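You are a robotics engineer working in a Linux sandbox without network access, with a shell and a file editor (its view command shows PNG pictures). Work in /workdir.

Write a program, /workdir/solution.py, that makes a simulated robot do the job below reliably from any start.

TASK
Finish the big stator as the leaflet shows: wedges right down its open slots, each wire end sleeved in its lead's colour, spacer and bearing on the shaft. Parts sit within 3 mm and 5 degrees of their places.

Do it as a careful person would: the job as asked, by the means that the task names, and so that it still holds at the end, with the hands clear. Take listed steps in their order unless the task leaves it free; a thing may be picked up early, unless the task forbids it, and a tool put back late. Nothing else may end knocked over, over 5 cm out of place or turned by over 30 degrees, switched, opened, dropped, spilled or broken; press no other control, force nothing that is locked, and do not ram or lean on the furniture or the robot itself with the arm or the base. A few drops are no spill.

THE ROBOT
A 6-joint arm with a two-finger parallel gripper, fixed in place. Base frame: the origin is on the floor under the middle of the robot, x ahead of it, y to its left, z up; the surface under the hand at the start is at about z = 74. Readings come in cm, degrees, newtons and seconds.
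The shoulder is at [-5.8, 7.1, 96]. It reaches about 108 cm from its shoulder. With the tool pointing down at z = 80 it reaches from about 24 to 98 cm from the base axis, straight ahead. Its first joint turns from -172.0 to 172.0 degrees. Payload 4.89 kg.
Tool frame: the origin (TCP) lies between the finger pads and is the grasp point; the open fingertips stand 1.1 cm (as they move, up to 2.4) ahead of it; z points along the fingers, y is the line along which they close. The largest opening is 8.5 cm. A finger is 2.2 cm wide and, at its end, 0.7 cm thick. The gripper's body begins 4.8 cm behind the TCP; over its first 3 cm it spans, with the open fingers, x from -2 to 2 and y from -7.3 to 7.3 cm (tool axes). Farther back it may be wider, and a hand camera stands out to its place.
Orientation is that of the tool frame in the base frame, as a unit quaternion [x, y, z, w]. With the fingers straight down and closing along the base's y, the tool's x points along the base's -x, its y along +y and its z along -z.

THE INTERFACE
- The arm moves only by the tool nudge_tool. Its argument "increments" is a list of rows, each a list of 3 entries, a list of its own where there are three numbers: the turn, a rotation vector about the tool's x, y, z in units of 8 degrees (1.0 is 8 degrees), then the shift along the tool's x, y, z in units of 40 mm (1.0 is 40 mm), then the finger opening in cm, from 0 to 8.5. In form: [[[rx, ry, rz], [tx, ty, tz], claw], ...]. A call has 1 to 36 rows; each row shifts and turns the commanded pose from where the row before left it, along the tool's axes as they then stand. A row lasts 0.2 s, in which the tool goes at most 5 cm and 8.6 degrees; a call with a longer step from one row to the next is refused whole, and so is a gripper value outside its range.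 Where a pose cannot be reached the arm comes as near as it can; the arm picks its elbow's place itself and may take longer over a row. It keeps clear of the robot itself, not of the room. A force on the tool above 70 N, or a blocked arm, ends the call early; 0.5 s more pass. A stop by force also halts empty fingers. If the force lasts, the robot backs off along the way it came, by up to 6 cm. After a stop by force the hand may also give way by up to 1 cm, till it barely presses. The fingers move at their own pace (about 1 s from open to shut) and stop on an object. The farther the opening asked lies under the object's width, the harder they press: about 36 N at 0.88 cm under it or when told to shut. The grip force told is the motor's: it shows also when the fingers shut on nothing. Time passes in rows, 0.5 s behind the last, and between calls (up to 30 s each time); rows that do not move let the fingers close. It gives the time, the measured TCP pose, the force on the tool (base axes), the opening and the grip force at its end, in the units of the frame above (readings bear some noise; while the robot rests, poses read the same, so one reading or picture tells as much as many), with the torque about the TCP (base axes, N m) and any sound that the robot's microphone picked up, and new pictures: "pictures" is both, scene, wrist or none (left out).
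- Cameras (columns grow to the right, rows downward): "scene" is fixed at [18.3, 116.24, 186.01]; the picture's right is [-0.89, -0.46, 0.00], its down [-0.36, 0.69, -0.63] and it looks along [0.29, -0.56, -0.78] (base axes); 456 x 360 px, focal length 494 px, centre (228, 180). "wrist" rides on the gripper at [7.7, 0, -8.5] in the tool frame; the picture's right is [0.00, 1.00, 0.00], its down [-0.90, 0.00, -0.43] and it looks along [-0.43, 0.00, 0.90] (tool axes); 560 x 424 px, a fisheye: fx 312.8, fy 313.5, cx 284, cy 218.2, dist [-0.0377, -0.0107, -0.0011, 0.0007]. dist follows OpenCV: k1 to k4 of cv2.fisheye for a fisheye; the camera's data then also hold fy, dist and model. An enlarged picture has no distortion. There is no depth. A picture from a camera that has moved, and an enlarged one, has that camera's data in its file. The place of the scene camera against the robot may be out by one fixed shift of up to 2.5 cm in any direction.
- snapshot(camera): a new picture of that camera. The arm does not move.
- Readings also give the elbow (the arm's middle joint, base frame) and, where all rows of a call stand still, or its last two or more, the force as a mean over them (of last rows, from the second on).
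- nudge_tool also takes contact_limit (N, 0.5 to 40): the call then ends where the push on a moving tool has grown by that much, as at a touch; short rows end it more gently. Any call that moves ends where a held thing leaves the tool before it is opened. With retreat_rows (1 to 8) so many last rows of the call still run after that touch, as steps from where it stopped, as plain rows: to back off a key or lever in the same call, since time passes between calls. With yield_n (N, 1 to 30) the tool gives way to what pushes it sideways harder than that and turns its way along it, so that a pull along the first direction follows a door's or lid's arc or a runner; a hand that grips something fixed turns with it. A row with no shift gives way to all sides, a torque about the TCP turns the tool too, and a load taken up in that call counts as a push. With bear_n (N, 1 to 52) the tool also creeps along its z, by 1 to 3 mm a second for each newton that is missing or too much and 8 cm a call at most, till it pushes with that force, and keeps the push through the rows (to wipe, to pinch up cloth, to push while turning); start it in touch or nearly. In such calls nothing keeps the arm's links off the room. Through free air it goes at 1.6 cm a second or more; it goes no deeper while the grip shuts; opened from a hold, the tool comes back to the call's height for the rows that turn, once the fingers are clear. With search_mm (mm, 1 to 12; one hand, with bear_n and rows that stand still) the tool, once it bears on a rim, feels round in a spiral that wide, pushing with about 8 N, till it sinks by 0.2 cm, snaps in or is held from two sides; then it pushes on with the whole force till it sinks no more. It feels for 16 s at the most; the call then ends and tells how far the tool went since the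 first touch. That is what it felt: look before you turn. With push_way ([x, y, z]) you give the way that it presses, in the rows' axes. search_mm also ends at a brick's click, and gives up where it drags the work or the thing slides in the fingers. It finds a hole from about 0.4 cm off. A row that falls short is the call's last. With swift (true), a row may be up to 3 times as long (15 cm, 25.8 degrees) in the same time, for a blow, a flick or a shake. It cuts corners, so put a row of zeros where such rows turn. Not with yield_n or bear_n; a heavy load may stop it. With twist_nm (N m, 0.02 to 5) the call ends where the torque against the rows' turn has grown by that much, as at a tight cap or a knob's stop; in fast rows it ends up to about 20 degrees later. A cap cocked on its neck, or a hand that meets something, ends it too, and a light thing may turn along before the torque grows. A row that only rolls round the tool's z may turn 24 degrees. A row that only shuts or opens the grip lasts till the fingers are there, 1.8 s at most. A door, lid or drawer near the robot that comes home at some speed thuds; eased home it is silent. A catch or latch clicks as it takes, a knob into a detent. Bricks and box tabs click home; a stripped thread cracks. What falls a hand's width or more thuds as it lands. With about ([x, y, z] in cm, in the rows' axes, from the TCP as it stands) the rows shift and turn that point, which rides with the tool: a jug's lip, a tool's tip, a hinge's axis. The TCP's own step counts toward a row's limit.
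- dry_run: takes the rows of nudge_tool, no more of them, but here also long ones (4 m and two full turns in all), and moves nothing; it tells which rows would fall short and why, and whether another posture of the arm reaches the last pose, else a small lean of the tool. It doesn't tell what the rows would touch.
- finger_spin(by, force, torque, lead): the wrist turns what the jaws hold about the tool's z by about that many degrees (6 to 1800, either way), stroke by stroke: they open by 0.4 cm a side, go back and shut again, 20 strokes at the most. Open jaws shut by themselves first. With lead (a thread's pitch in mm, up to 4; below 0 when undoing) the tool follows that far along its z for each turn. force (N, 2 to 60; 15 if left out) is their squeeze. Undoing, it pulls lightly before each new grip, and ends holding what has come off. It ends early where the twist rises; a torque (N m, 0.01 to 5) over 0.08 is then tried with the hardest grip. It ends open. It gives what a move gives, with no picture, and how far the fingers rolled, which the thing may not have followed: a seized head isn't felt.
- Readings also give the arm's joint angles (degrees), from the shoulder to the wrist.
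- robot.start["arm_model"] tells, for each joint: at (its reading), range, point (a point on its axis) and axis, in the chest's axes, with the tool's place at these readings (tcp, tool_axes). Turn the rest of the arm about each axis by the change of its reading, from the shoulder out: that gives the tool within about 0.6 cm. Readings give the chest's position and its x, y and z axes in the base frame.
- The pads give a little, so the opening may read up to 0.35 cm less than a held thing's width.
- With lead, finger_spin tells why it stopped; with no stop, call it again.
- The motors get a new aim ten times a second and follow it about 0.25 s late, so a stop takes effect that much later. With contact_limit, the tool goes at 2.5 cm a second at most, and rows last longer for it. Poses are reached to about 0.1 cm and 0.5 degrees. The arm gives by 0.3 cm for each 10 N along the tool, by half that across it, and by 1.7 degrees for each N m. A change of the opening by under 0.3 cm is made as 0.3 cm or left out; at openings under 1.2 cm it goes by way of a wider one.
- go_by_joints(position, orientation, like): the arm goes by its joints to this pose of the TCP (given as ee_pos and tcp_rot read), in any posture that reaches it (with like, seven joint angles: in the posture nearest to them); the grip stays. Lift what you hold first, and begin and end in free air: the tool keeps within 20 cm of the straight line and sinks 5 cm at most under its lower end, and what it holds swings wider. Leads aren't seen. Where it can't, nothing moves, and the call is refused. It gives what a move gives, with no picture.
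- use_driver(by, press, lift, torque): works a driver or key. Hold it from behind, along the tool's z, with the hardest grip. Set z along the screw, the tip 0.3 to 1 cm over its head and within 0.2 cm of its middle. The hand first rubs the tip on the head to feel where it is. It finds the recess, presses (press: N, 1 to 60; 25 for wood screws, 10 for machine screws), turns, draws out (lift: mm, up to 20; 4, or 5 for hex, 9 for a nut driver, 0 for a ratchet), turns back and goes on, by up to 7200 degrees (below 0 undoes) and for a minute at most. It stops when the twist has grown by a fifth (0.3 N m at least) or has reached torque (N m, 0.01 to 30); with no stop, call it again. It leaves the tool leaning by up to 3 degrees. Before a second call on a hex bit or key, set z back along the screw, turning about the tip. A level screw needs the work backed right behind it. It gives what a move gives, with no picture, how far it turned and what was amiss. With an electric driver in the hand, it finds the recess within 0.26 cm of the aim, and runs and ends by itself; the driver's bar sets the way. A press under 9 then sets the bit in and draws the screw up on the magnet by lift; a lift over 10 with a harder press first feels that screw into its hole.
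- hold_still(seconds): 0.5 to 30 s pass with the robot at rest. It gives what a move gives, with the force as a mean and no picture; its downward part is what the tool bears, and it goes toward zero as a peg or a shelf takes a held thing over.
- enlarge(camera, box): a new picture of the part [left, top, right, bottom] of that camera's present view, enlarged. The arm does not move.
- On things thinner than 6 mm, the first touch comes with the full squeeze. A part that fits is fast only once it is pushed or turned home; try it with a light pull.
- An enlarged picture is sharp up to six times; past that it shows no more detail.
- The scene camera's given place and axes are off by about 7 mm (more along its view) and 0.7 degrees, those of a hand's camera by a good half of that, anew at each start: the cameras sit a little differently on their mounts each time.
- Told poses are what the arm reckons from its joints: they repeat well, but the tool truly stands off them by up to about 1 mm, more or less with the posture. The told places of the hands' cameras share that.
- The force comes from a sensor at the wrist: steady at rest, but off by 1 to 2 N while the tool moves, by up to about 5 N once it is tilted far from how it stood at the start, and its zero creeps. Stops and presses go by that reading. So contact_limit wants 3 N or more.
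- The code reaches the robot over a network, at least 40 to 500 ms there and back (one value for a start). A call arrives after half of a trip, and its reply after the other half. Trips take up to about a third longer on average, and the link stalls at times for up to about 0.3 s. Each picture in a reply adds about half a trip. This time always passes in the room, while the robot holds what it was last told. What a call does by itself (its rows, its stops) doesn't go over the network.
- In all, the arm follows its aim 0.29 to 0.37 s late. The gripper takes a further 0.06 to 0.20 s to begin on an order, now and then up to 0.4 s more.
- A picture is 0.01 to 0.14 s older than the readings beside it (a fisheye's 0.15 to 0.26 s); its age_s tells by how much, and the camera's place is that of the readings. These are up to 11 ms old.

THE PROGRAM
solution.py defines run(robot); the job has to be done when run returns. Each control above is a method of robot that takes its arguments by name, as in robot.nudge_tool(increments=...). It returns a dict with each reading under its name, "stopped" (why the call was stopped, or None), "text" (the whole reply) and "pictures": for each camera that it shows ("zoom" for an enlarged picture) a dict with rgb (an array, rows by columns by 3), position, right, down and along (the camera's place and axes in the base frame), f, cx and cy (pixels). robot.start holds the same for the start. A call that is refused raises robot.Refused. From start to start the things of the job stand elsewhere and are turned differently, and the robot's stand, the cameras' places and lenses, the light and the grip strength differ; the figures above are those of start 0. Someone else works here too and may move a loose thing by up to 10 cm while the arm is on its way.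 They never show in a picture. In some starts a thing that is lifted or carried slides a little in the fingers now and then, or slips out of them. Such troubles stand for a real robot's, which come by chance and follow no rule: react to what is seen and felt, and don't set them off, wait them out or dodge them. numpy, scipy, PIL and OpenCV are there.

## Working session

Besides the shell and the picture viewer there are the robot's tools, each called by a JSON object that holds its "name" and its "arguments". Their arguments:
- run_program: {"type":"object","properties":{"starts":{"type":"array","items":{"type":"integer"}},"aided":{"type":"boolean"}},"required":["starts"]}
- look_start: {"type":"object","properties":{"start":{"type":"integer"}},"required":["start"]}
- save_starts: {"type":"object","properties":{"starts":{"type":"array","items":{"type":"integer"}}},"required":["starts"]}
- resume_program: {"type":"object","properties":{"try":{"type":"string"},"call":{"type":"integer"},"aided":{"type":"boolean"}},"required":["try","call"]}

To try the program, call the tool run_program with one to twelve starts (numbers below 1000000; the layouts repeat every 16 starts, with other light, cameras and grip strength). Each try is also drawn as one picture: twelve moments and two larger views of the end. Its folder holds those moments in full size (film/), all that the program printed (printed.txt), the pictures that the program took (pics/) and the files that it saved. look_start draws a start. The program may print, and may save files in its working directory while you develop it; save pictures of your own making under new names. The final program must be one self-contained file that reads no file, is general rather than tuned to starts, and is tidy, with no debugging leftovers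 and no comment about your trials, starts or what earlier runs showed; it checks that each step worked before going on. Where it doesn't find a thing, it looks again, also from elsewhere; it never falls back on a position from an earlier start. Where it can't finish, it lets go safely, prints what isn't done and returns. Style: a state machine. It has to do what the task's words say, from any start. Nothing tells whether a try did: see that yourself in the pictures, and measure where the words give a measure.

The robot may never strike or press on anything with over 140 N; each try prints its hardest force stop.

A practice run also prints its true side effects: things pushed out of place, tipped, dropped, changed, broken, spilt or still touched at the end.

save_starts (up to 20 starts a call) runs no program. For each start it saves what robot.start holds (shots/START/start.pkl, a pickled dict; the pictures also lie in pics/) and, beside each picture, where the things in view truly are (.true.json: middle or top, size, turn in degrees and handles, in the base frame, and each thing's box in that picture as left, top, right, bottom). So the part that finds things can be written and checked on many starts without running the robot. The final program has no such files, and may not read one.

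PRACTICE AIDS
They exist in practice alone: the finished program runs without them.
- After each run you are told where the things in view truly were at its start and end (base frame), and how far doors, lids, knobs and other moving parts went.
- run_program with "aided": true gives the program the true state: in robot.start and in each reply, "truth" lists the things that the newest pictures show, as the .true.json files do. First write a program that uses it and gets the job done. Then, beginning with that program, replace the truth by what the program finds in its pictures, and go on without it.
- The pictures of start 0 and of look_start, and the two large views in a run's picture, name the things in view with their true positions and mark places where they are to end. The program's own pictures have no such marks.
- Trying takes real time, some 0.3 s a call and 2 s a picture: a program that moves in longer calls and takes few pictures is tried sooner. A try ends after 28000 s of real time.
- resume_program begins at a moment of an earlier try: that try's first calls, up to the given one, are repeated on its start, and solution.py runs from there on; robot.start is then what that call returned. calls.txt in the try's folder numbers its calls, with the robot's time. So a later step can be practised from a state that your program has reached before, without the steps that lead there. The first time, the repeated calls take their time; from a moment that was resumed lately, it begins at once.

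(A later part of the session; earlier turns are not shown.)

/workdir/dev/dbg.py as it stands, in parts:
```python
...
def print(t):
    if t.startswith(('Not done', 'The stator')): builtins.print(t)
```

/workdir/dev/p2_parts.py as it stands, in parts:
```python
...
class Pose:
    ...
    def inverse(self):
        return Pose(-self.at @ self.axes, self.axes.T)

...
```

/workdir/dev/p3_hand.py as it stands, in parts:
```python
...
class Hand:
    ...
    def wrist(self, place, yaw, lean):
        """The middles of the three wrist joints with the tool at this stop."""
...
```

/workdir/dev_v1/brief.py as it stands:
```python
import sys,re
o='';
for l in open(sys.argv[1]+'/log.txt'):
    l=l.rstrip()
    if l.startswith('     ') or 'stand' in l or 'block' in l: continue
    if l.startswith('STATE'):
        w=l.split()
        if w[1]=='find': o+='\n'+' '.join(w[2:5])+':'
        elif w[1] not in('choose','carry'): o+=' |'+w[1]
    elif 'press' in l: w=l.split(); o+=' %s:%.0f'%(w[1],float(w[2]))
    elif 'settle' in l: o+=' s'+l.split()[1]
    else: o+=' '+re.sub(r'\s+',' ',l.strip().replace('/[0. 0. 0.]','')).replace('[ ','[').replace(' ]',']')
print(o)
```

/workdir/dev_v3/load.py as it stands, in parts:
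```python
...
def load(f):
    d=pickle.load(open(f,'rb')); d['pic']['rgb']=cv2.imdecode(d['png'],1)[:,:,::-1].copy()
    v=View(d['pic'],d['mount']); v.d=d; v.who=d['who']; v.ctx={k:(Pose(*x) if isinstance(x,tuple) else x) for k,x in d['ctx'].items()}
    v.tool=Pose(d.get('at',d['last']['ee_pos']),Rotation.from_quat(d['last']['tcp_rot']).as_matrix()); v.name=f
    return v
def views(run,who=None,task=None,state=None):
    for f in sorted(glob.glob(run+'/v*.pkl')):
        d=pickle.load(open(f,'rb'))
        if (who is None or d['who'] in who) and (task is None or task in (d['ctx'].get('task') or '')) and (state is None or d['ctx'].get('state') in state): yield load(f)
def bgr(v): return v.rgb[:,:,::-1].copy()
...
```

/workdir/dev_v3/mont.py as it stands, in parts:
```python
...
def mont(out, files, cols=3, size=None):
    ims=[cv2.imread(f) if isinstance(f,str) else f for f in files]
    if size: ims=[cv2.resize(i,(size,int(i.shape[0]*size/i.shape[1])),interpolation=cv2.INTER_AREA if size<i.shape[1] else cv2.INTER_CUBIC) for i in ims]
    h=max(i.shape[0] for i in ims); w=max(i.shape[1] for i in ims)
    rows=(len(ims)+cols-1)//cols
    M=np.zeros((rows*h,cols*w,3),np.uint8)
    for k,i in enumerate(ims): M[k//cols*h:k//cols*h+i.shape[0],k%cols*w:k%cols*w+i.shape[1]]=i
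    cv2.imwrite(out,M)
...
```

{"name": "run_program", "arguments": {"starts": [28,30,35,37], "aided": true}}

```text
start 28: the program ran to its end; ended at 3187 s after 1471 calls; force stops 0; side effects: pressed on finishing bench with the arm or base; picture: runs/027_start28/film.png
truly, at the start (base frame, cm): slot wedge middle [60.4, 56.6, 76.2], turned -107.0 degrees; slot wedge middle [58.8, 68.4, 76.2], turned -107.0 degrees; slot wedge middle [57.8, 64.9, 76.2], turned -107.0 degrees; slot wedge middle [56.7, 61.5, 76.2], turned -107.0 degrees; slot wedge middle [55.6, 58.1, 76.2], turned -107.0 degrees; slot wedge middle [63.6, 66.9, 76.2], turned -107.0 degrees; slot wedge middle [62.5, 63.4, 76.2], turned -107.0 degrees; slot wedge middle [61.5, 60.0, 76.2], turned -107.0 degrees; red sleeve middle [68.1, 20.5, 77.3], turned -84.0 degrees; blue sleeve middle [68.9, 12.9, 77.3], turned -84.0 degrees; yellow sleeve middle [67.7, 24.3, 77.3], turned -84.0 degrees; black sleeve middle [68.5, 16.7, 77.3], turned -84.0 degrees; brass spacer middle [80.6, 30.1, 74.5], turned 166.0 degrees; sealed bearing middle [79.4, 19.4, 74.6], turned 41.0 degrees; sleeve peg block middle [68.3, 18.6, 75.5], turned -84.0 degrees; big unfinished stator middle [69.5, 36.5, 82.1], turned -90.0 degrees
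truly, at the end (base frame, cm): slot wedge middle [60.4, 56.6, 76.2], turned -107.0 degrees; slot wedge middle [62.8, 31.6, 74.1], turned -94.0 degrees; slot wedge middle [55.6, 58.1, 76.2], turned -107.0 degrees; slot wedge middle [72.8, 42.3, 79.9], turned -120.0 degrees; slot wedge middle [63.8, 39.8, 79.9], turned -30.0 degrees; blue sleeve middle [68.9, 12.9, 77.3], turned -84.0 degrees; yellow sleeve middle [67.7, 24.3, 77.3], turned -84.0 degrees; brass spacer middle [80.6, 30.1, 74.5], turned 166.0 degrees; sealed bearing middle [79.4, 19.4, 74.6], turned 41.0 degrees; big unfinished stator middle [69.5, 36.5, 82.1], turned -90.0 degrees; sleeve peg block middle [68.3, 18.6, 75.5], turned -84.0 degrees; slotted wedge block middle [59.6, 62.5, 74.8], turned -107.0 degrees; stator leaflet middle [96.7, 30.8, 87.3], turned -94.0 degrees
Not done: wedge at 180 degrees, wedge at 210 degrees, wedge at 240 degrees, spacer, bearing, blue sleeve, red sleeve, black sleeve, yellow sleeve

start 30: the program ran to its end; ended at 3231 s after 1338 calls; force stops 0; side effects: none; picture: runs/027_start30/film.png
truly, at the start (base frame, cm): red sleeve middle [56.6, 19.6, 77.3], turned -59.0 degrees; blue sleeve middle [60.5, 13.1, 77.3], turned -59.0 degrees; yellow sleeve middle [54.7, 22.9, 77.3], turned -59.0 degrees; black sleeve middle [58.5, 16.3, 77.3], turned -59.0 degrees; brass spacer middle [72.0, 25.4, 74.5], turned -25.0 degrees; sealed bearing middle [73.8, 12.0, 74.6], turned 102.0 degrees
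truly, at the end (base frame, cm): slot wedge middle [58.9, 33.1, 79.9], turned 30.0 degrees; slot wedge middle [58.0, 36.5, 79.9], turned 0.0 degrees; slot wedge middle [58.8, 39.8, 79.9], turned -30.0 degrees; slot wedge middle [58.4, 34.1, 74.1], turned 24.0 degrees; slot wedge middle [67.8, 42.2, 79.9], turned 60.0 degrees; red sleeve middle [56.6, 19.6, 77.3], turned -59.0 degrees; blue sleeve middle [60.5, 13.1, 77.3], turned -59.0 degrees; yellow sleeve middle [54.7, 22.9, 77.3], turned -59.0 degrees; black sleeve middle [58.5, 16.3, 77.3], turned -59.0 degrees; brass spacer middle [72.0, 25.4, 74.5], turned -25.0 degrees; sealed bearing middle [73.8, 12.0, 74.6], turned 102.0 degrees; big unfinished stator middle [64.6, 36.5, 82.1], turned -90.0 degrees; sleeve peg block middle [57.6, 18.0, 75.5], turned -59.0 degrees; slotted wedge block middle [59.7, 62.7, 74.8], turned -122.0 degrees; stator leaflet middle [90.3, 41.3, 87.3], turned -92.0 degrees
Not done: wedge at 240 degrees, spacer, bearing, blue sleeve, red sleeve, black sleeve, yellow sleeve

start 35: the program ran to its end; ended at 3271 s after 1653 calls; force stops 0; side effects: none; picture: runs/027_start35/film.png
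truly, at the start (base frame, cm): red sleeve middle [49.9, 13.8, 77.3], turned -114.0 degrees; blue sleeve middle [46.8, 6.8, 77.3], turned -114.0 degrees; yellow sleeve middle [51.4, 17.2, 77.3], turned -114.0 degrees; black sleeve middle [48.3, 10.3, 77.3], turned -114.0 degrees; brass spacer middle [72.8, 4.7, 74.5], turned -86.0 degrees; sealed bearing middle [68.5, 14.8, 74.6], turned -49.0 degrees; big unfinished stator middle [64.5, 31.5, 82.1], turned -90.0 degrees; slotted wedge block middle [57.8, 57.1, 74.8], turned -107.0 degrees; sleeve peg block middle [49.1, 12.0, 75.5], turned -114.0 degrees
truly, at the end (base frame, cm): slot wedge middle [57.9, 31.5, 79.9], turned 0.0 degrees; slot wedge middle [58.8, 28.2, 79.9], turned -150.0 degrees; slot wedge middle [58.8, 34.8, 79.9], turned -30.0 degrees; slot wedge middle [67.8, 37.2, 79.9], turned -120.0 degrees; red sleeve middle [49.9, 13.8, 77.3], turned -114.0 degrees; blue sleeve middle [48.8, 9.2, 77.3], turned -113.0 degrees; yellow sleeve middle [51.4, 17.2, 77.3], turned -114.0 degrees; black sleeve middle [48.4, 10.3, 77.3], turned -114.0 degrees; sealed bearing middle [64.5, 31.5, 83.4], turned -31.0 degrees; big unfinished stator middle [64.5, 31.5, 82.1], turned -90.0 degrees; sleeve peg block middle [49.1, 12.0, 75.5], turned -114.0 degrees; slotted wedge block middle [57.8, 57.2, 74.8], turned -107.0 degrees; stator leaflet middle [88.8, 41.1, 87.3], turned -94.0 degrees
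Not done: blue sleeve, red sleeve, black sleeve, yellow sleeve

start 37: the program ran to its end; ended at 2264 s after 958 calls; force stops 0; side effects: none; picture: runs/027_start37/film.png
truly, at the start (base frame, cm): slot wedge middle [57.9, 51.2, 76.2], turned -96.0 degrees; slot wedge middle [53.3, 55.4, 76.2], turned -96.0 degrees; slot wedge middle [52.9, 51.8, 76.2], turned -96.0 degrees; slot wedge middle [59.1, 62.0, 76.2], turned -96.0 degrees; slot wedge middle [58.7, 58.4, 76.2], turned -96.0 degrees; slot wedge middle [58.3, 54.8, 76.2], turned -96.0 degrees; red sleeve middle [62.8, 6.2, 77.3], turned -69.0 degrees; blue sleeve middle [65.5, -0.9, 77.3], turned -69.0 degrees; yellow sleeve middle [61.4, 9.8, 77.3], turned -69.0 degrees; black sleeve middle [64.1, 2.7, 77.3], turned -69.0 degrees; brass spacer middle [74.6, 20.7, 74.5], turned -13.0 degrees; sealed bearing middle [74.1, -1.2, 74.6], turned 70.0 degrees; sleeve peg block middle [63.5, 4.5, 75.5], turned -69.0 degrees
truly, at the end (base frame, cm): slot wedge middle [63.8, 34.8, 79.9], turned 150.0 degrees; slot wedge middle [66.2, 37.2, 79.9], turned -60.0 degrees; slot wedge middle [63.8, 28.2, 79.9], turned 30.0 degrees; slot wedge middle [62.9, 31.5, 79.9], turned -180.0 degrees; slot wedge middle [72.8, 37.3, 79.9], turned -120.0 degrees; red sleeve middle [62.8, 6.2, 77.3], turned -69.0 degrees; blue sleeve middle [65.5, -0.9, 77.3], turned -69.0 degrees; yellow sleeve middle [61.4, 9.8, 77.3], turned -69.0 degrees; black sleeve middle [64.1, 2.7, 77.3], turned -69.0 degrees; brass spacer middle [74.6, 20.7, 74.5], turned -13.0 degrees; sealed bearing middle [74.1, -1.2, 74.6], turned 70.0 degrees; big unfinished stator middle [69.5, 31.5, 82.1], turned -90.0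 degrees; slotted wedge block middle [55.9, 56.9, 74.8], turned -97.0 degrees; sleeve peg block middle [63.5, 4.5, 75.5], turned -69.0 degrees; stator leaflet middle [94.7, 19.2, 87.3], turned -82.0 degrees
Not done: wedge at 240 degrees, spacer, bearing, blue sleeve, red sleeve, black sleeve, yellow sleeve
```

```bash
cd /workdir
for s in 28 30; do echo == $s; python3 dev/brief.py runs/027_start$s | sed -E 's/ stray [0-9.]+ \[[^]]*\] \[[^]]*\]/ s/; s/\|pick p [0-9.]+ h [0-9.]+ DROP \[[^]]*\]/DROP/; s/views [0-9] //' | cut -c1-330; done
```

```text
== 28
wedge at 60:
    DROP [15.53 279.86] RETRY dropped
    |search STRAY [73.7 20.9 74.3] tilt 90 yaw -107.00 polar [16.14 285.21] s 2.04 3.63 |gather grasp True 5 0.97 0.00 0 1.68 lies [-0.01 -0.1 0.] -0.02 0.50 touched -0.00 |lay_down
    |search STRAY [54.2 17.8 74.3] tilt 90 yaw 18.00 polar [24.11 230.7] s 2.73 3.74 |gather grasp True 0 1.39 0.00 60.00 1.80 lies [0.15 0.22 0.] 0.83 0.53 touched -0.04 h 0.71 |insert inserted -0.00 |seat seated -0.11 18.30
wedge at 120:
    DROP [23.47 117.14] RETRY dropped
    |search STRAY [58.2 50.5 74.1] tilt 90 yaw 35.00 polar [17.98 128.66] s 2.66 4.18 |gather grasp True 72 1.42 -180.00 0 1.68 lies [0.13 0.05 0.] -1.00 0.62 touched 0.00 |lay_down
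    |search STRAY [49.8 43.5 74.1] tilt 90 yaw 34.00 polar [20.87 160.25] s 2.53 5.07 |gather grasp True 0 1.39 0.00 60.00 1.80 lies [-0.02 0.15 0.] -0.64 0.81 touched -0.01 h 0.54 |insert inserted 0.02 |seat seated -0.13 16.70
wedge at 270:
    DROP [14.87 87.99] RETRY dropped
    |search STRAY [68.2 52. 74.3] tilt 90 yaw -108.00 polar [15.58 94.53] s 1.76 3.23 |gather grasp False 4 1.28 0.00 0 1.68 touched -0.23 |lay_down
    |search STRAY [52.6 42.7 74.3] tilt 90 yaw -141.00 polar [17.96 159.65] s 1.99 4.07 |gather grasp True 0 1.39 0.00 60.00 1.80 lies [0.15 0.05 0.] -0.36 0.56 touched -0.01 h 0.71 |insert inserted 0.02 |seat seated -0.11 10.00
wedge at 180:
    DROP [6.91 180.47] RETRY dropped
    |search STRAY [62.8 31.6 74.1] tilt 90 yaw -94.00 polar [8.24 216.17] s 2.44 4.30 |gather grasp True 0 0.20 0.00 60.00 1.80 lies [-0.04 0.06 0.] -1.04 0.81 touched 2.11 RETRY it isn't in the fingers
    |search STRAY [62.8 31.6 74.1] tilt 90 yaw -94.00 polar [8.24 216.17] s 2.43 4.31 |gather grasp True 0 0.21 0.00 60.00 1.80 lies [-0.01 0.06 0.] -0.96 0.81 touched 1.96 RETRY it isn't in the fingers
    |search STRAY [62.8 31.6 74.1] tilt 90 yaw -94.00 polar [8.24 216.17] s 2.45 4.31 |gather grasp True 0 0.23 0.00 60.00 1.80 lies [-0.05 0.07 0.] -0.76 0.79 touched 2.05 RETRY it isn't in the fingers
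    |search STRAY [62.8 31.6 74.1] tilt 90 yaw -94.00 polar [8.24 216.17] s 2.42 4.31 |gather grasp True 0 0.21 0.00 60.00 1.80 lies [-0.05 0.08 0.] -0.98 0.81 touched 2.12 RETRY it isn't in the fingers
    |search STRAY [62.8 31.6 74.1] tilt 90 yaw -94.00 polar [8.24 216.17] s 2.41 4.32 |gather grasp True 0 0.25 0.00 60.00 1.80 lies [-0.05 0.07 0.] -0.51 0.80 touched 1.98 RETRY it isn't in the fingers
    |search STRAY [62.8 31.6 74.1] tilt 90 yaw -94.00 polar [8.24 216.17] s 2.41 4.32 |gather grasp True 0 0.19 0.00 60.00 1.80 lies [-0.06 0.07 0.] -1.33 0.79 touched 2.04 RETRY it isn't in the fingers
    |search STRAY [62.8 31.6 74.1] tilt 90 yaw -94.00 polar [8.24 216.17] s 2.40 4.31 |gather grasp True 0 0.25 0.00 60.00 1.80 lies [-0.03 0.1 0.] -0.49 0.78 touched 1.97 RETRY it isn't in the fingers
== 30
wedge at 60:
    DROP [12.97 141.81] RETRY dropped
    |search STRAY [55.2 46.8 74.3] tilt 90 yaw 141.00 polar [13.85 131.81] s 2.04 3.81 |gather grasp True 98 1.02 -180.00 15 1.68 lies [0.18 0.03 0.] 0.26 0.56 touched 0.16 |lay_down
    |search STRAY [46.9 46.4 74.3] tilt 90 yaw -135.00 polar [20.14 150.49] s 1.72 4.02 |gather grasp True 0 1.39 0.00 60.00 1.80 lies [-0.01 0.13 0.] 1.70 0.57 touched 0.03 h 0.84 |insert inserted 0.00 |seat seated -0.07 10.20
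wedge at 90:
    DROP [22.49 93.81] RETRY dropped
    |search STRAY [65.3 61. 74.1] tilt 90 yaw 150.00 polar [24.53 87.96] s 1.87 4.40 |gather grasp True 89 0.19 -90.00 -15 4.20 lies [0.02 -0.02 0.] 0.13 0.51 touched 0.16 RETRY it isn't in the fingers
    |search STRAY [67.4 64.2 74.1] tilt 90 yaw 114.00 polar [27.88 83.88] s 1.73 3.96 |gather grasp True 11 0.07 90.00 0 4.20 lies [-0.04 0.09 0.] 0.02 0.61 touched 0.03 RETRY it isn't in the fingers
    |search STRAY [67.8 64.9 74.1] tilt 90 yaw 138.00 polar [28.62 83.23] s 1.68 3.89 |gather grasp True 11 0.12 90.00 0 4.20 lies [0.06 0.04 0.] -0.12 0.60 touched 0.03 RETRY it isn't in the fingers
    |search STRAY [67.7 64.6 74.1] tilt 90 yaw 59.00 polar [28.31 83.36] s 1.66 3.82 |gather grasp True 78 0.14 -90.00 0 4.20 lies [-0.06 0.1 0.] 0.11 0.60 touched 0.03 RETRY it isn't in the fingers
    |search STRAY [67.6 64.1 74.1] tilt 90 yaw 58.00 polar [27.8 83.45] s 1.75 3.92 |gather grasp True 78 0.39 -90.00 0 4.20 lies [0.04 0. 0.] -0.25 0.69 touched 0.04 |lay_down
    |search STRAY [45.5 45.9 74.1] tilt 90 yaw 45.00 polar [21.15 153.54] s 2.67 4.97 |gather grasp True 0 0.57 0.00 60.00 1.80 lies [0.07 0.1 0.] -0.74 0.71 touched 0.02 h 0.77 |insert inserted -0.07 |seat seated -0.06 12.30
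wedge at 120:
    DROP [7.77 119.05] RETRY dropped
    |search STRAY [59.5 44.1 74.3] tilt 90 yaw -121.00 polar [9.08 122.91] s 1.46 3.11 |gather grasp True 67 0.96 -180.00 60.00 1.80 lies [0.06 0.09 0.] 1.88 0.67 touched 0.02 h 0.64 |insert inserted -0.00 |seat seated -0.05 14.00
wedge at 270:
    DROP [13.43 235.71] RETRY dropped
    |search STRAY [57.7 26. 74.1] tilt 90 yaw -150.00 polar [12.46 237.28] s 2.02 4.49 |gather grasp True 18 1.08 0.00 -15 1.68 lies [-0.09 -0.01 0.] 0.40 0.43 touched 0.15 |lay_down
    |search STRAY [47.5 32.3 74.1] tilt 90 yaw -143.00 polar [17.44 193.86] s 2.79 5.04 |gather grasp True 0 1.39 0.00 60.00 1.80 lies [-0.06 0.1 0.] -0.34 0.66 touched 0.02 h 0.80 |insert inserted 0.00 |seat seated -0.09 19.40
wedge at 150:
    DROP [26.5 97.3] RETRY dropped
    |search STRAY [60.1 61.2 75.7] tilt 90 yaw 165.00 polar [25.1 99.93] |pick p 0.82 h 0.57 |insert inserted -0.04 |seat seated -0.08 22.00
wedge at 180:
    DROP [7.62 176.1] RETRY dropped
    |search STRAY [60.1 61.2 75.7] tilt 90 yaw 165.00 polar [25.1 99.93] STRAY [56.9 36.9 75.6] tilt 1 yaw -122.00 views 8 polar [7.54 176.81] s 3.76 1.55 |gather grasp False 214 0.36 -20.00 45 1.68 touched -0.51 |lay_down
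    |search STRAY [60.1 61.2 75.7] tilt 90 yaw 165.00 polar [25.1 99.93] STRAY [45.4 36.2 74.1] tilt 90 yaw 39.00 views 8 polar [19.03 180.84] s 2.17 5.00 |gather grasp True 5 1.48 0.00 0 1.68 lies [0.08 0.09 0.] -0.46 0.62 touched 0.04 |lay_down
    |search STRAY [60.1 61.2 75.7] tilt 90 yaw 165.00 polar [25.1 99.93] STRAY [43.4 36.5 74.1] tilt 90 yaw -50.00 views 8 polar [21.03 179.94] s 2.78 5.04 |gather grasp True 0 1.40 0.00 60.00 1.80 lies [-0.01 0.07 0.] 0.08 0.62 touched 0.02 h 0.54 |insert missed (0, 0) missed (0, 1) inserted 0.03 |seat seated -0.05 12.30
wedge at 210:
    DROP [7.49 213.01] RETRY dropped
    |search STRAY [60.1 61.2 75.7] tilt 90 yaw -160.00 polar [25.1 99.93] STRAY [58.4 34.1 74.1] tilt 90 yaw 24.00 views 8 polar [6.48 201.53] s 2.48 4.30 |gather grasp True 5 1.47 0.00 0 1.68 lies [0.11 0.03 0.] -0.11 0.61 touched 0.04 |lay_down
    |search STRAY [46.2 47. 74.1] tilt 90 yaw -134.00 polar [21.05 150.01] STRAY [58.4 34.1 74.1] tilt 90 yaw 24.00 views 5 polar [6.48 201.53] s 2.13 5.05 |gather grasp True 0 1.39 0.00 60.00 1.80 lies [-0.01 0.1 0.] 0.26 0.64 touched 0.01 h 0.76 |insert inserted -0.04 |seat seated -0.08 15.20
wedge at 240:
    |search STRAY [58.4 34.1 74.1] tilt 90 yaw 24.00 polar [6.48 201.53] s 1.70 3.66 |gather grasp True 66 -0.88 90.00 45 4.20 RETRY there is no room to take it
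    |search STRAY [58.4 34.1 74.1] tilt 90 yaw 24.00 polar [6.48 201.53] s 1.73 3.65 |gather grasp True 66 -0.86 90.00 45 4.20 RETRY there is no room to take it
    |search STRAY [58.4 34.1 74.1] tilt 90 yaw 24.00 polar [6.48 201.53] s 1.69 3.63 |gather grasp True 66 -0.85 90.00 45 4.20 RETRY there is no room to take it
    |search STRAY [58.4 34.1 74.1] tilt 90 yaw 24.00 polar [6.48 201.53] s 1.69 3.63 |gather grasp True 66 -0.85 90.00 45 4.20 RETRY there is no room to take it |park
```

```bash
cd /workdir; for s in 35 37; do echo == $s; python3 dev/brief.py runs/027_start$s | sed -E 's/ stray [0-9.]+ \[[^]]*\] \[[^]]*\]/ s/; s/\|pick p [0-9.]+ h [0-9.]+ DROP \[[^]]*\]/DROP/; s/views [0-9] //; s/lies \[[^]]*\] [-0-9.]+/lies/' | cut -c1-260; done
```

```text
== 35
wedge at 90:
    DROP [7.37 88.56] RETRY dropped
    |search STRAY [64.1 43.4 74.1] tilt 90 yaw -84.00 polar [11.86 92.09] s 2.40 3.97 |gather grasp True 5 1.32 0.00 0 1.68 lies 0.60 touched 0.04 |lay_down
    |search STRAY [47.6 37.7 74.1] tilt 90 yaw 105.00 polar [18.01 160.07] s 2.36 5.09 |gather grasp True 0 1.40 0.00 60.00 1.80 lies 0.73 touched 0.02 h 0.73 |insert inserted 0.01 |seat seated -0.06 8.00
wedge at 120:
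    DROP [19.13 85.51] RETRY dropped
    |search STRAY [65.4 47.2 74.1] tilt 90 yaw -143.00 polar [15.68 86.85] s 2.29 4.51 |gather grasp True 5 1.34 0.00 0 1.68 lies 0.77 touched 0.01 |lay_down
    |search STRAY [47.6 37.5 74.1] tilt 90 yaw 180.00 polar [17.94 160.67] s 2.42 5.07 |gather grasp True 0 1.40 0.00 60.00 1.80 lies 0.71 touched 0.02 h 0.81 |insert inserted -0.01 |seat seated -0.07 29.00
wedge at 270:
    DROP [7.91 270.6] RETRY dropped
    |search STRAY [64.2 21.6 74.1] tilt 90 yaw 75.00 polar [9.95 268.21] s 2.31 3.70 |gather grasp True 67 0.41 -180.00 60.00 1.80 lies 0.69 touched 0.01 h 0.56 |insert inserted 0.02 |seat seated -0.08 22.60
wedge at 150:
    DROP [20.84 111.47] RETRY dropped
    |search STRAY [55.1 51.9 75.7] tilt 90 yaw -89.00 polar [22.43 114.9] |pick p 0.73 h 0.50 |insert inserted -0.07 |seat seated -0.08 18.90
wedge at 210:
    DROP [15.96 255.67] RETRY dropped
    |search STRAY [60.4 16. 75.6] tilt 0 yaw -107.00 polar [16.08 255.21] STRAY [55.1 51.9 75.7] tilt 90 yaw -97.00 views 7 polar [22.43 114.9] s 1.54 4.06 |gather grasp True 0 1.47 0.00 60.00 1.80 lies 0.74 touched -0.01 h 0.53 |insert inserted 0.02 |seat sea
wedge at 240:
    |search STRAY [60.4 16. 75.6] tilt 0 yaw -107.00 polar [16.08 255.21] s 3.14 1.64 |gather grasp False 24 1.38 40.00 0 1.68 touched -0.74 |lay_down
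    |search STRAY [39.6 26.9 74.1] tilt 90 yaw 34.00 polar [25.35 190.62] s 2.38 5.06 |gather grasp True 72 1.48 -180.00 0 1.68 lies 0.60 touched 0.04 |lay_down
    |search STRAY [40.9 27.3 74.1] tilt 90 yaw -101.00 polar [24. 190.25] s 3.26 5.05 |gather grasp True 67 1.40 -180.00 60.00 1.80 lies 0.85 touched 0.03 h 0.85 DROP [53.9 46.77 82.92] [18.57 124.95] RETRY dropped
    |search STRAY [48.7 54.1 74.1] tilt 90 yaw 83.00 polar [27.55 125.11] s 1.67 4.29 |gather grasp True 0 1.28 0.00 60.00 1.80 lies 0.72 touched 0.01 h 0.82 |insert inserted 0.02 |seat seated -0.07 16.30
spacer:
    DROP [23.53 287.22] RETRY dropped
    |pick p 0.06 RETRY it isn't where it was
    |search STRAY [72. 9.9 75.2] tilt 90 yaw -22.00 polar [22.9 289.12] s 4.47 4.45 |gather grasp False 0 1.10 0.00 0 3.70 touched 0.02 |lay_down
    |pick p 0.15 RETRY it isn't where it was
    |pick p 0.71 h 0.33 |insert inserted 0.07 |check c 0.08
bearing:
    DROP [19.28 88.37] RETRY dropped
    |pick p 0.84 h 0.81 |insert inserted 0.09 |seat seated -0.01 28.30
blue sleeve:
    DROP [27.1 234.54] RETRY dropped
    |search STRAY [48.8 9.2 77.3] tilt 0 yaw -113.00 polar [27.32 234.93] s 2.72 0.98 |pick p 0.87 RETRY the fingers met something
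    |search STRAY [48.8 9.2 77.3] tilt 0 yaw -113.00 polar [27.32 234.93] s 2.63 0.96 |pick p 0.86 RETRY the fingers met something
    |search STRAY [48.8 9.2 77.3] tilt 0 yaw -113.00 polar [27.32 234.93] s 2.66 0.95 |pick p 0.85 RETRY the fingers met something
    |search STRAY [48.8 9.2 77.3] tilt 0 yaw -113.00 polar [27.32 234.93] s 2.71 0.96 |pick p 0.85 RETRY the fingers met something
    |search STRAY [48.8 9.2 77.3] tilt 0 yaw -113.00 polar [27.32 234.93] s 2.66 0.93 |pick p 0.83 RETRY the fingers met something
    |search STRAY [48.8 9.2 77.3] tilt 0 yaw -113.00 polar [27.32 234.93] s 2.71 0.95 |pick p 0.81 RETRY the fingers met something
    |search STRAY [48.8 9.2 77.3] tilt 0 yaw -113.00 polar [27.32 234.93] s 2.75 0.92 |pick p 0.84 RETRY the fingers met something
== 37
wedge at 60:
    DROP [7.61 63.73] RETRY dropped
    |search STRAY [74.4 38.1 74.3] tilt 90 yaw -96.00 polar [8.15 53.71] |pick p 0.78 h 0.60 |insert inserted -0.03 |seat seated -0.03 17.80
wedge at 90:
    DROP [27.9 119.91] RETRY dropped
    |search STRAY [55.3 53.5 75.7] tilt 90 yaw -170.00 polar [26.2 123.04] STRAY [74.4 38.1 74.3] tilt 90 yaw -96.00 views 1 polar [8.15 53.71] |pick p 0.75 h 0.58 |insert inserted -0.05 |seat seated -0.02 12.20
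wedge at 270:
    DROP [13.88 224.82] RETRY dropped
    |search STRAY [61.8 19.9 74.1] tilt 90 yaw 67.00 polar [13.99 236.29] STRAY [55.3 53.5 75.7] tilt 90 yaw -170.00 views 7 polar [26.2 123.04] STRAY [74.4 38.1 74.3] tilt 90 yaw -96.00 views 1 polar [8.15 53.71] s 2.21 4.66 |gather grasp True 0 0.56 0.00 60.
    |search STRAY [61.8 19.9 74.1] tilt 90 yaw 67.00 polar [13.99 236.29] STRAY [55.3 53.5 75.7] tilt 90 yaw -170.00 views 7 polar [26.2 123.04] STRAY [74.4 38.1 74.3] tilt 90 yaw -96.00 views 1 polar [8.15 53.71] s 2.17 4.65 |gather grasp True 0 0.58 0.00 60.
    |search STRAY [61.8 19.9 74.1] tilt 90 yaw 67.00 polar [13.99 236.29] STRAY [55.3 53.5 75.7] tilt 90 yaw -170.00 views 7 polar [26.2 123.04] STRAY [74.4 38.1 74.3] tilt 90 yaw -96.00 views 1 polar [8.15 53.71] s 2.18 4.61 |gather grasp True 0 0.61 0.00 60.
    |search STRAY [61.8 19.9 74.1] tilt 90 yaw 67.00 polar [13.99 236.29] STRAY [55.3 53.5 75.7] tilt 90 yaw -170.00 views 7 polar [26.2 123.04] STRAY [74.4 38.1 74.3] tilt 90 yaw -96.00 views 1 polar [8.15 53.71] s 2.16 4.77 |gather grasp True 67 0.47 -180.00
wedge at 150:
    DROP [6.65 149.04] RETRY dropped
    |search STRAY [64.7 34.4 81.6] tilt 90 yaw -125.00 polar [5.65 149.54] STRAY [55.3 53.5 75.7] tilt 90 yaw -170.00 views 7 polar [26.2 123.04] STRAY [74.4 38.1 74.3] tilt 90 yaw -96.00 views 1 polar [8.15 53.71] s 0.68 0.53 |gather grasp False 0 1.41 0.00 0
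    |search STRAY [51.1 39. 74.1] tilt 90 yaw 37.00 polar [19.92 158.02] STRAY [55.3 53.5 75.7] tilt 90 yaw -170.00 views 7 polar [26.2 123.04] STRAY [74.4 38.1 74.3] tilt 90 yaw -96.00 views 1 polar [8.15 53.71] s 2.52 5.07 |gather grasp True 0 1.01 0.00 60.0
wedge at 180:
    DROP [7.28 184.07] RETRY dropped
    |search STRAY [61.4 29.1 74.1] tilt 90 yaw -41.00 polar [8.52 196.61] STRAY [55.3 53.5 75.7] tilt 90 yaw -170.00 views 7 polar [26.2 123.04] STRAY [74.4 38.1 74.3] tilt 90 yaw -96.00 views 1 polar [8.15 53.71] s 1.95 4.51 |gather grasp True 67 1.25 -180.00
wedge at 240:
    |search STRAY [74.4 38.1 74.3] tilt 90 yaw -96.00 polar [8.15 53.71] RETRY can't find it
    |search STRAY [74.4 38.1 74.3] tilt 90 yaw -96.00 polar [8.15 53.71] RETRY can't find it
    |search STRAY [74.4 38.1 74.3] tilt 90 yaw -96.00 polar [8.15 53.71] RETRY can't find it
    |search STRAY [74.4 38.1 74.3] tilt 90 yaw -96.00 polar [8.15 53.71] RETRY can't find it |park
```

```bash
cd /workdir && awk '/STATE gather wedge at 180/{n++} n==1' runs/027_start28/log.txt | cut -c1-190 | head -22; grep -n "stopped" runs/027_start*/log.txt | grep -v CONTACT | cut -c1-220 | head -20
```

```text
STATE gather wedge at 180 degrees
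  grasp True 0 0.20 0.00 60.00 1.80
     . 1280 [58.55 31.75 84.5 ] y176.0 l59.8 F [-1.3  2.5  0.6] w 1.81  
     . 1282 [58.57 31.79 78.87] y176.0 l59.7 F [-1.   2.3  0.4] w 1.81  
     # v156 gather
  lies [-0.04  0.06  0.  ] -1.04 0.81
     . 1284 [60.17 31.7  77.69] y175.0 l60.1 F [-1.4  2.2  0.1] w 1.81  
     . 1286 [60.21 31.75 77.45] y175.0 l60.1 F [-1.2  2.2  0.4] w 1.81  
  settle 1 [-0.02  0.01 -0.06]
     . 1289 [60.21 31.81 78.3 ] y174.9 l60.5 F [-1.7  2.4 -0.1] w 1.81 {'contact_limit': 4} the forearm leant on something, up to 79 N | hardest press of base, trunk or arm so far: 78 N | st
  touched 2.11
     . 1291 [60.21 31.81 78.33] y175.0 l60.5 F [-1.9  2.2 -0.2] w 0.00  hardest press of base, trunk or arm so far: 78 N
     . 1292 [60.21 31.8  78.33] y174.9 l60.5 F [-1.6  2.4 -0.3] w 1.81  hardest press of base, trunk or arm so far: 78 N
RETRY it isn't in the fingers
STATE recover wedge at 180 degrees
     . 1295 [60.17 31.78 81.27] y174.9 l60.5 F [-1.2  2.5  0. ] w 1.81  hardest press of base, trunk or arm so far: 78 N
STATE choose wedge at 180 degrees
STATE find wedge at 180 degrees
     . 1303 [52.41 59.86 95.48] y17.1 l1.9 F [-0.4 -0.3 -0.3] w 8.53  hardest press of base, trunk or arm so far: 78 N
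     . 1304 [53.09 61.14 95.53] y11.7 l0.1 F [-0.3 -0.7 -0.2] w 8.53  hardest press of base, trunk or arm so far: 78 N
     . 1306 [53.08 61.14 95.53] y11.7 l0.1 F [-0.4 -0.8 -0.3] w 8.53  hardest press of base, trunk or arm so far: 78 N
     # v157 look_from
runs/027_start28/log.txt:959:     . 1289 [60.21 31.81 78.3 ] y174.9 l60.5 F [-1.7  2.4 -0.1] w 1.81 {'contact_limit': 4} the forearm leant on something, up to 79 N | hardest press of base, trunk or arm so far: 78 N | sto
runs/027_start28/log.txt:1033:     . 1396 [60.21 31.74 78.15] y174.9 l60.2 F [-0.9  2.2  0.5] w 1.83 {'contact_limit': 4} the forearm leant on something, up to 80 N | hardest press of base, trunk or arm so far: 79 N | st
runs/027_start28/log.txt:1106:     . 1500 [60.17 31.84 78.24] y175.2 l60.3 F [-1.4  2.8  0. ] w 1.76 {'contact_limit': 4} the forearm leant on something, up to 80 N | hardest press of base, trunk or arm so far: 79 N | st
runs/027_start28/log.txt:1179:     . 1603 [60.16 31.82 78.31] y175.0 l60.5 F [-2.1  3.   0. ] w 1.76 {'contact_limit': 4} the forearm leant on something, up to 80 N | hardest press of base, trunk or arm so far: 79 N | st
runs/027_start28/log.txt:1253:     . 1709 [60.21 31.89 78.17] y175.2 l60.2 F [-1.5  2.9  0.1] w 1.81 {'contact_limit': 4} the forearm leant on something, up to 80 N | hardest press of base, trunk or arm so far: 79 N | st
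runs/027_start28/log.txt:1326:     . 1813 [60.19 31.89 78.23] y175.1 l60.3 F [-1.7  3.3  0.7] w 1.83 {'contact_limit': 4} the forearm leant on something, up to 79 N | hardest press of base, trunk or arm so far: 79 N | st
runs/027_start28/log.txt:1399:     . 1917 [60.2  31.88 78.16] y175.2 l60.2 F [-1.8  2.9  0.2] w 1.83 {'contact_limit': 4} the forearm leant on something, up to 78 N | hardest press of base, trunk or arm so far: 79 N | st
runs/027_start28/log.txt:1473:     . 2026 [60.19 31.78 78.07] y175.4 l59.9 F [-2.   2.8  0.2] w 1.81 {'contact_limit': 4} the forearm leant on something, up to 79 N | hardest press of base, trunk or arm so far: 79 N | st
runs/027_start28/log.txt:1548:     . 2135 [60.28 31.85 78.27] y175.0 l60.5 F [-1.6  3.   0.3] w 1.76 {'contact_limit': 4} the forearm leant on something, up to 79 N | hardest press of base, trunk or arm so far: 79 N | st
runs/027_start28/log.txt:1621:     . 2239 [60.19 31.88 78.1 ] y174.9 l60.0 F [-2.2  3.1  0.4] w 1.83 {'contact_limit': 4} the forearm leant on something, up to 79 N | hardest press of base, trunk or arm so far: 79 N | st
runs/027_start28/log.txt:1696:     . 2347 [60.2  31.79 78.24] y174.9 l60.5 F [-2.5  3.5  0.4] w 1.76 {'contact_limit': 4} the forearm leant on something, up to 79 N | hardest press of base, trunk or arm so far: 79 N | st
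runs/027_start28/log.txt:1769:     . 2450 [60.23 31.84 78.27] y175.3 l60.5 F [-2.6  3.4  0.8] w 1.81 {'contact_limit': 4} the forearm leant on something, up to 79 N | hardest press of base, trunk or arm so far: 79 N | st
runs/027_start28/log.txt:1842:     . 2551 [60.24 31.76 78.38] y175.0 l60.5 F [-2.1  3.   0.8] w 1.83 {'contact_limit': 4} the forearm leant on something, up to 79 N | hardest press of base, trunk or arm so far: 79 N | st
runs/027_start28/log.txt:1916:     . 2656 [60.29 31.8  78.26] y176.3 l60.3 F [-2.1  3.2  1.1] w 1.83 {'contact_limit': 4} the forearm leant on something, up to 78 N | hardest press of base, trunk or arm so far: 79 N | st
runs/027_start28/log.txt:1989:     . 2758 [60.25 31.87 78.29] y175.2 l60.5 F [-1.9  3.1  1.1] w 1.83 {'contact_limit': 4} the forearm leant on something, up to 80 N | hardest press of base, trunk or arm so far: 79 N | st
runs/027_start28/log.txt:2062:     . 2860 [60.23 31.84 78.33] y174.9 l60.6 F [-2.2  3.   1.1] w 1.83 {'contact_limit': 4} the forearm leant on something, up to 80 N | hardest press of base, trunk or arm so far: 79 N | st
runs/027_start28/log.txt:2136:     . 2966 [60.22 31.81 78.26] y175.0 l60.3 F [-2.3  3.2  0.8] w 1.83 {'contact_limit': 4} the forearm leant on something, up to 76 N | hardest press of base, trunk or arm so far: 79 N | st
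runs/027_start28/log.txt:2209:     . 3069 [60.23 31.84 78.28] y175.2 l60.4 F [-2.1  2.8  0.7] w 1.83 {'contact_limit': 4} the forearm leant on something, up to 79 N | hardest press of base, trunk or arm so far: 79 N | st
runs/027_start28/log.txt:2282:     . 3170 [60.29 31.79 77.01] y175.7 l60.0 F [-1.9  3.1  0.3] w 1.83 {'contact_limit': 4} the forearm leant on something, up to 76 N | hardest press of base, trunk or arm so far: 79 N | st
runs/027_start30/log.txt:371:     . 580 [65.21 60.94 76.59] y-29.9 l-14.7 F [ 1.1 -0.5  1.1] w 0.00  stopped in row 1: the held thing left the tool; the commanded pose is now the measured one
```

```bash
cd /workdir
cat dev/x0.py | head -50; cat > dev/t30.py <<'EOF'
exec(open('/workdir/dev/load.py').read())
class H(Hand):
    def __init__(s): s.base=np.array([6,0,96.])
h=H()
print(h.wrist(np.array([60.29,31.79,77.01]),175.7,60), h.wrist(np.array([60.2,31.75,77.45]),175,60)[:,2])
V=list(views('runs/027_start37',['look_from'],None,['survey']))
st=V[0].ctx['stator']
for v in V: print(st.inverse()(v.at), st.inverse()(v.tool.at))
mont('m.png',[bgr(v) for v in V],4,420)
EOF
python3 dev/t30.py
```

```text
import pickle
def keep(name, v, h=None):
    cv2.imwrite(name+'.png', v.rgb[:,:,::-1]); pickle.dump(dict(pic=v.picture, mount=None if h is None else h.mount, last=None if h is None else {k:x for k,x in h.reply.items() if k!='pictures'}), open(name+'.pkl','wb'))
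def say(h, tag):
    r=h.reply; print(tag, r['time_s'], r['ee_pos'], 'F',r['force'], 'w',r['gripper_width'], r['finger_force'], r['stopped'], [l for l in r['text'].split('\n') if l.split(':')[0] not in ('time_s','ee_pos','tcp_rot','force','mean force','wrist_torque','gripper_width','finger_force','joint angles','elbow','chest position','chest axes',"joints allow a turn about the tool's z of")])
def scene(h, name, X, half=38):
    u=View(h.robot.start['pictures']['scene']).project(X)
    r=h.robot.enlarge(camera='scene', box=[int(u[0]-half),int(u[1]-half*.8),int(u[0]+half),int(u[1]+half*.8)])
    cv2.imwrite(name+'.png', r['pictures']['zoom']['rgb'][:,:,::-1])
def setup(robot):
    h=Hand(robot)
    c=find_stator(View(robot.start['pictures']['scene']), np.array([45,0,81.]), 90); az=bearing_of(c)
    h.travel(viewpoint(c,40,az,8)); c=find_stator(h.look(),c,15); c[2]=80.45
    V=[]
    for yaw,lean,d in [(0,10,28),(-80,0,26),(0,-20,28),(80,0,26)]:
        h.travel(viewpoint(c+UP,d,az+yaw,lean)); V.append(h.zoom(np.vstack([circle(c,7.3,12)[0],c+UP*9])))
    c,yaw,h.mount,*_=calibrate(V,c); print(c,yaw,h.mount)
    return h,c,yaw
def resumed(robot):
    robot.start['pictures']={k:robot.snapshot(camera=k)['pictures'][k] for k in('wrist','scene')}
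    return Hand(robot)
[[40.81 18.88 80.87]
 [34.42 30.66 80.87]
 [39.39 33.36 89.11]] [81.34 81.34 89.55]
[ -9.95 -29.75  27.51] [ -6.37 -23.45  19.43]
[ -8.6  -22.09  30.54] [ -3.69 -22.03  20.86]
[-22.56   7.85  24.31] [-15.97   2.43  17.58]
[-24.55  -0.02  30.46] [-19.63  -0.01  20.79]
[-22.46  -7.87  24.2 ] [-15.91  -2.27  17.54]
[-9.16 23.54 30.38] [-4.29 23.58 20.69]
[-9.97 31.75 27.45] [-6.3  25.49 19.41]
[ 1.01 -0.12 31.02] [ 4.09 -0.01 20.62]
```

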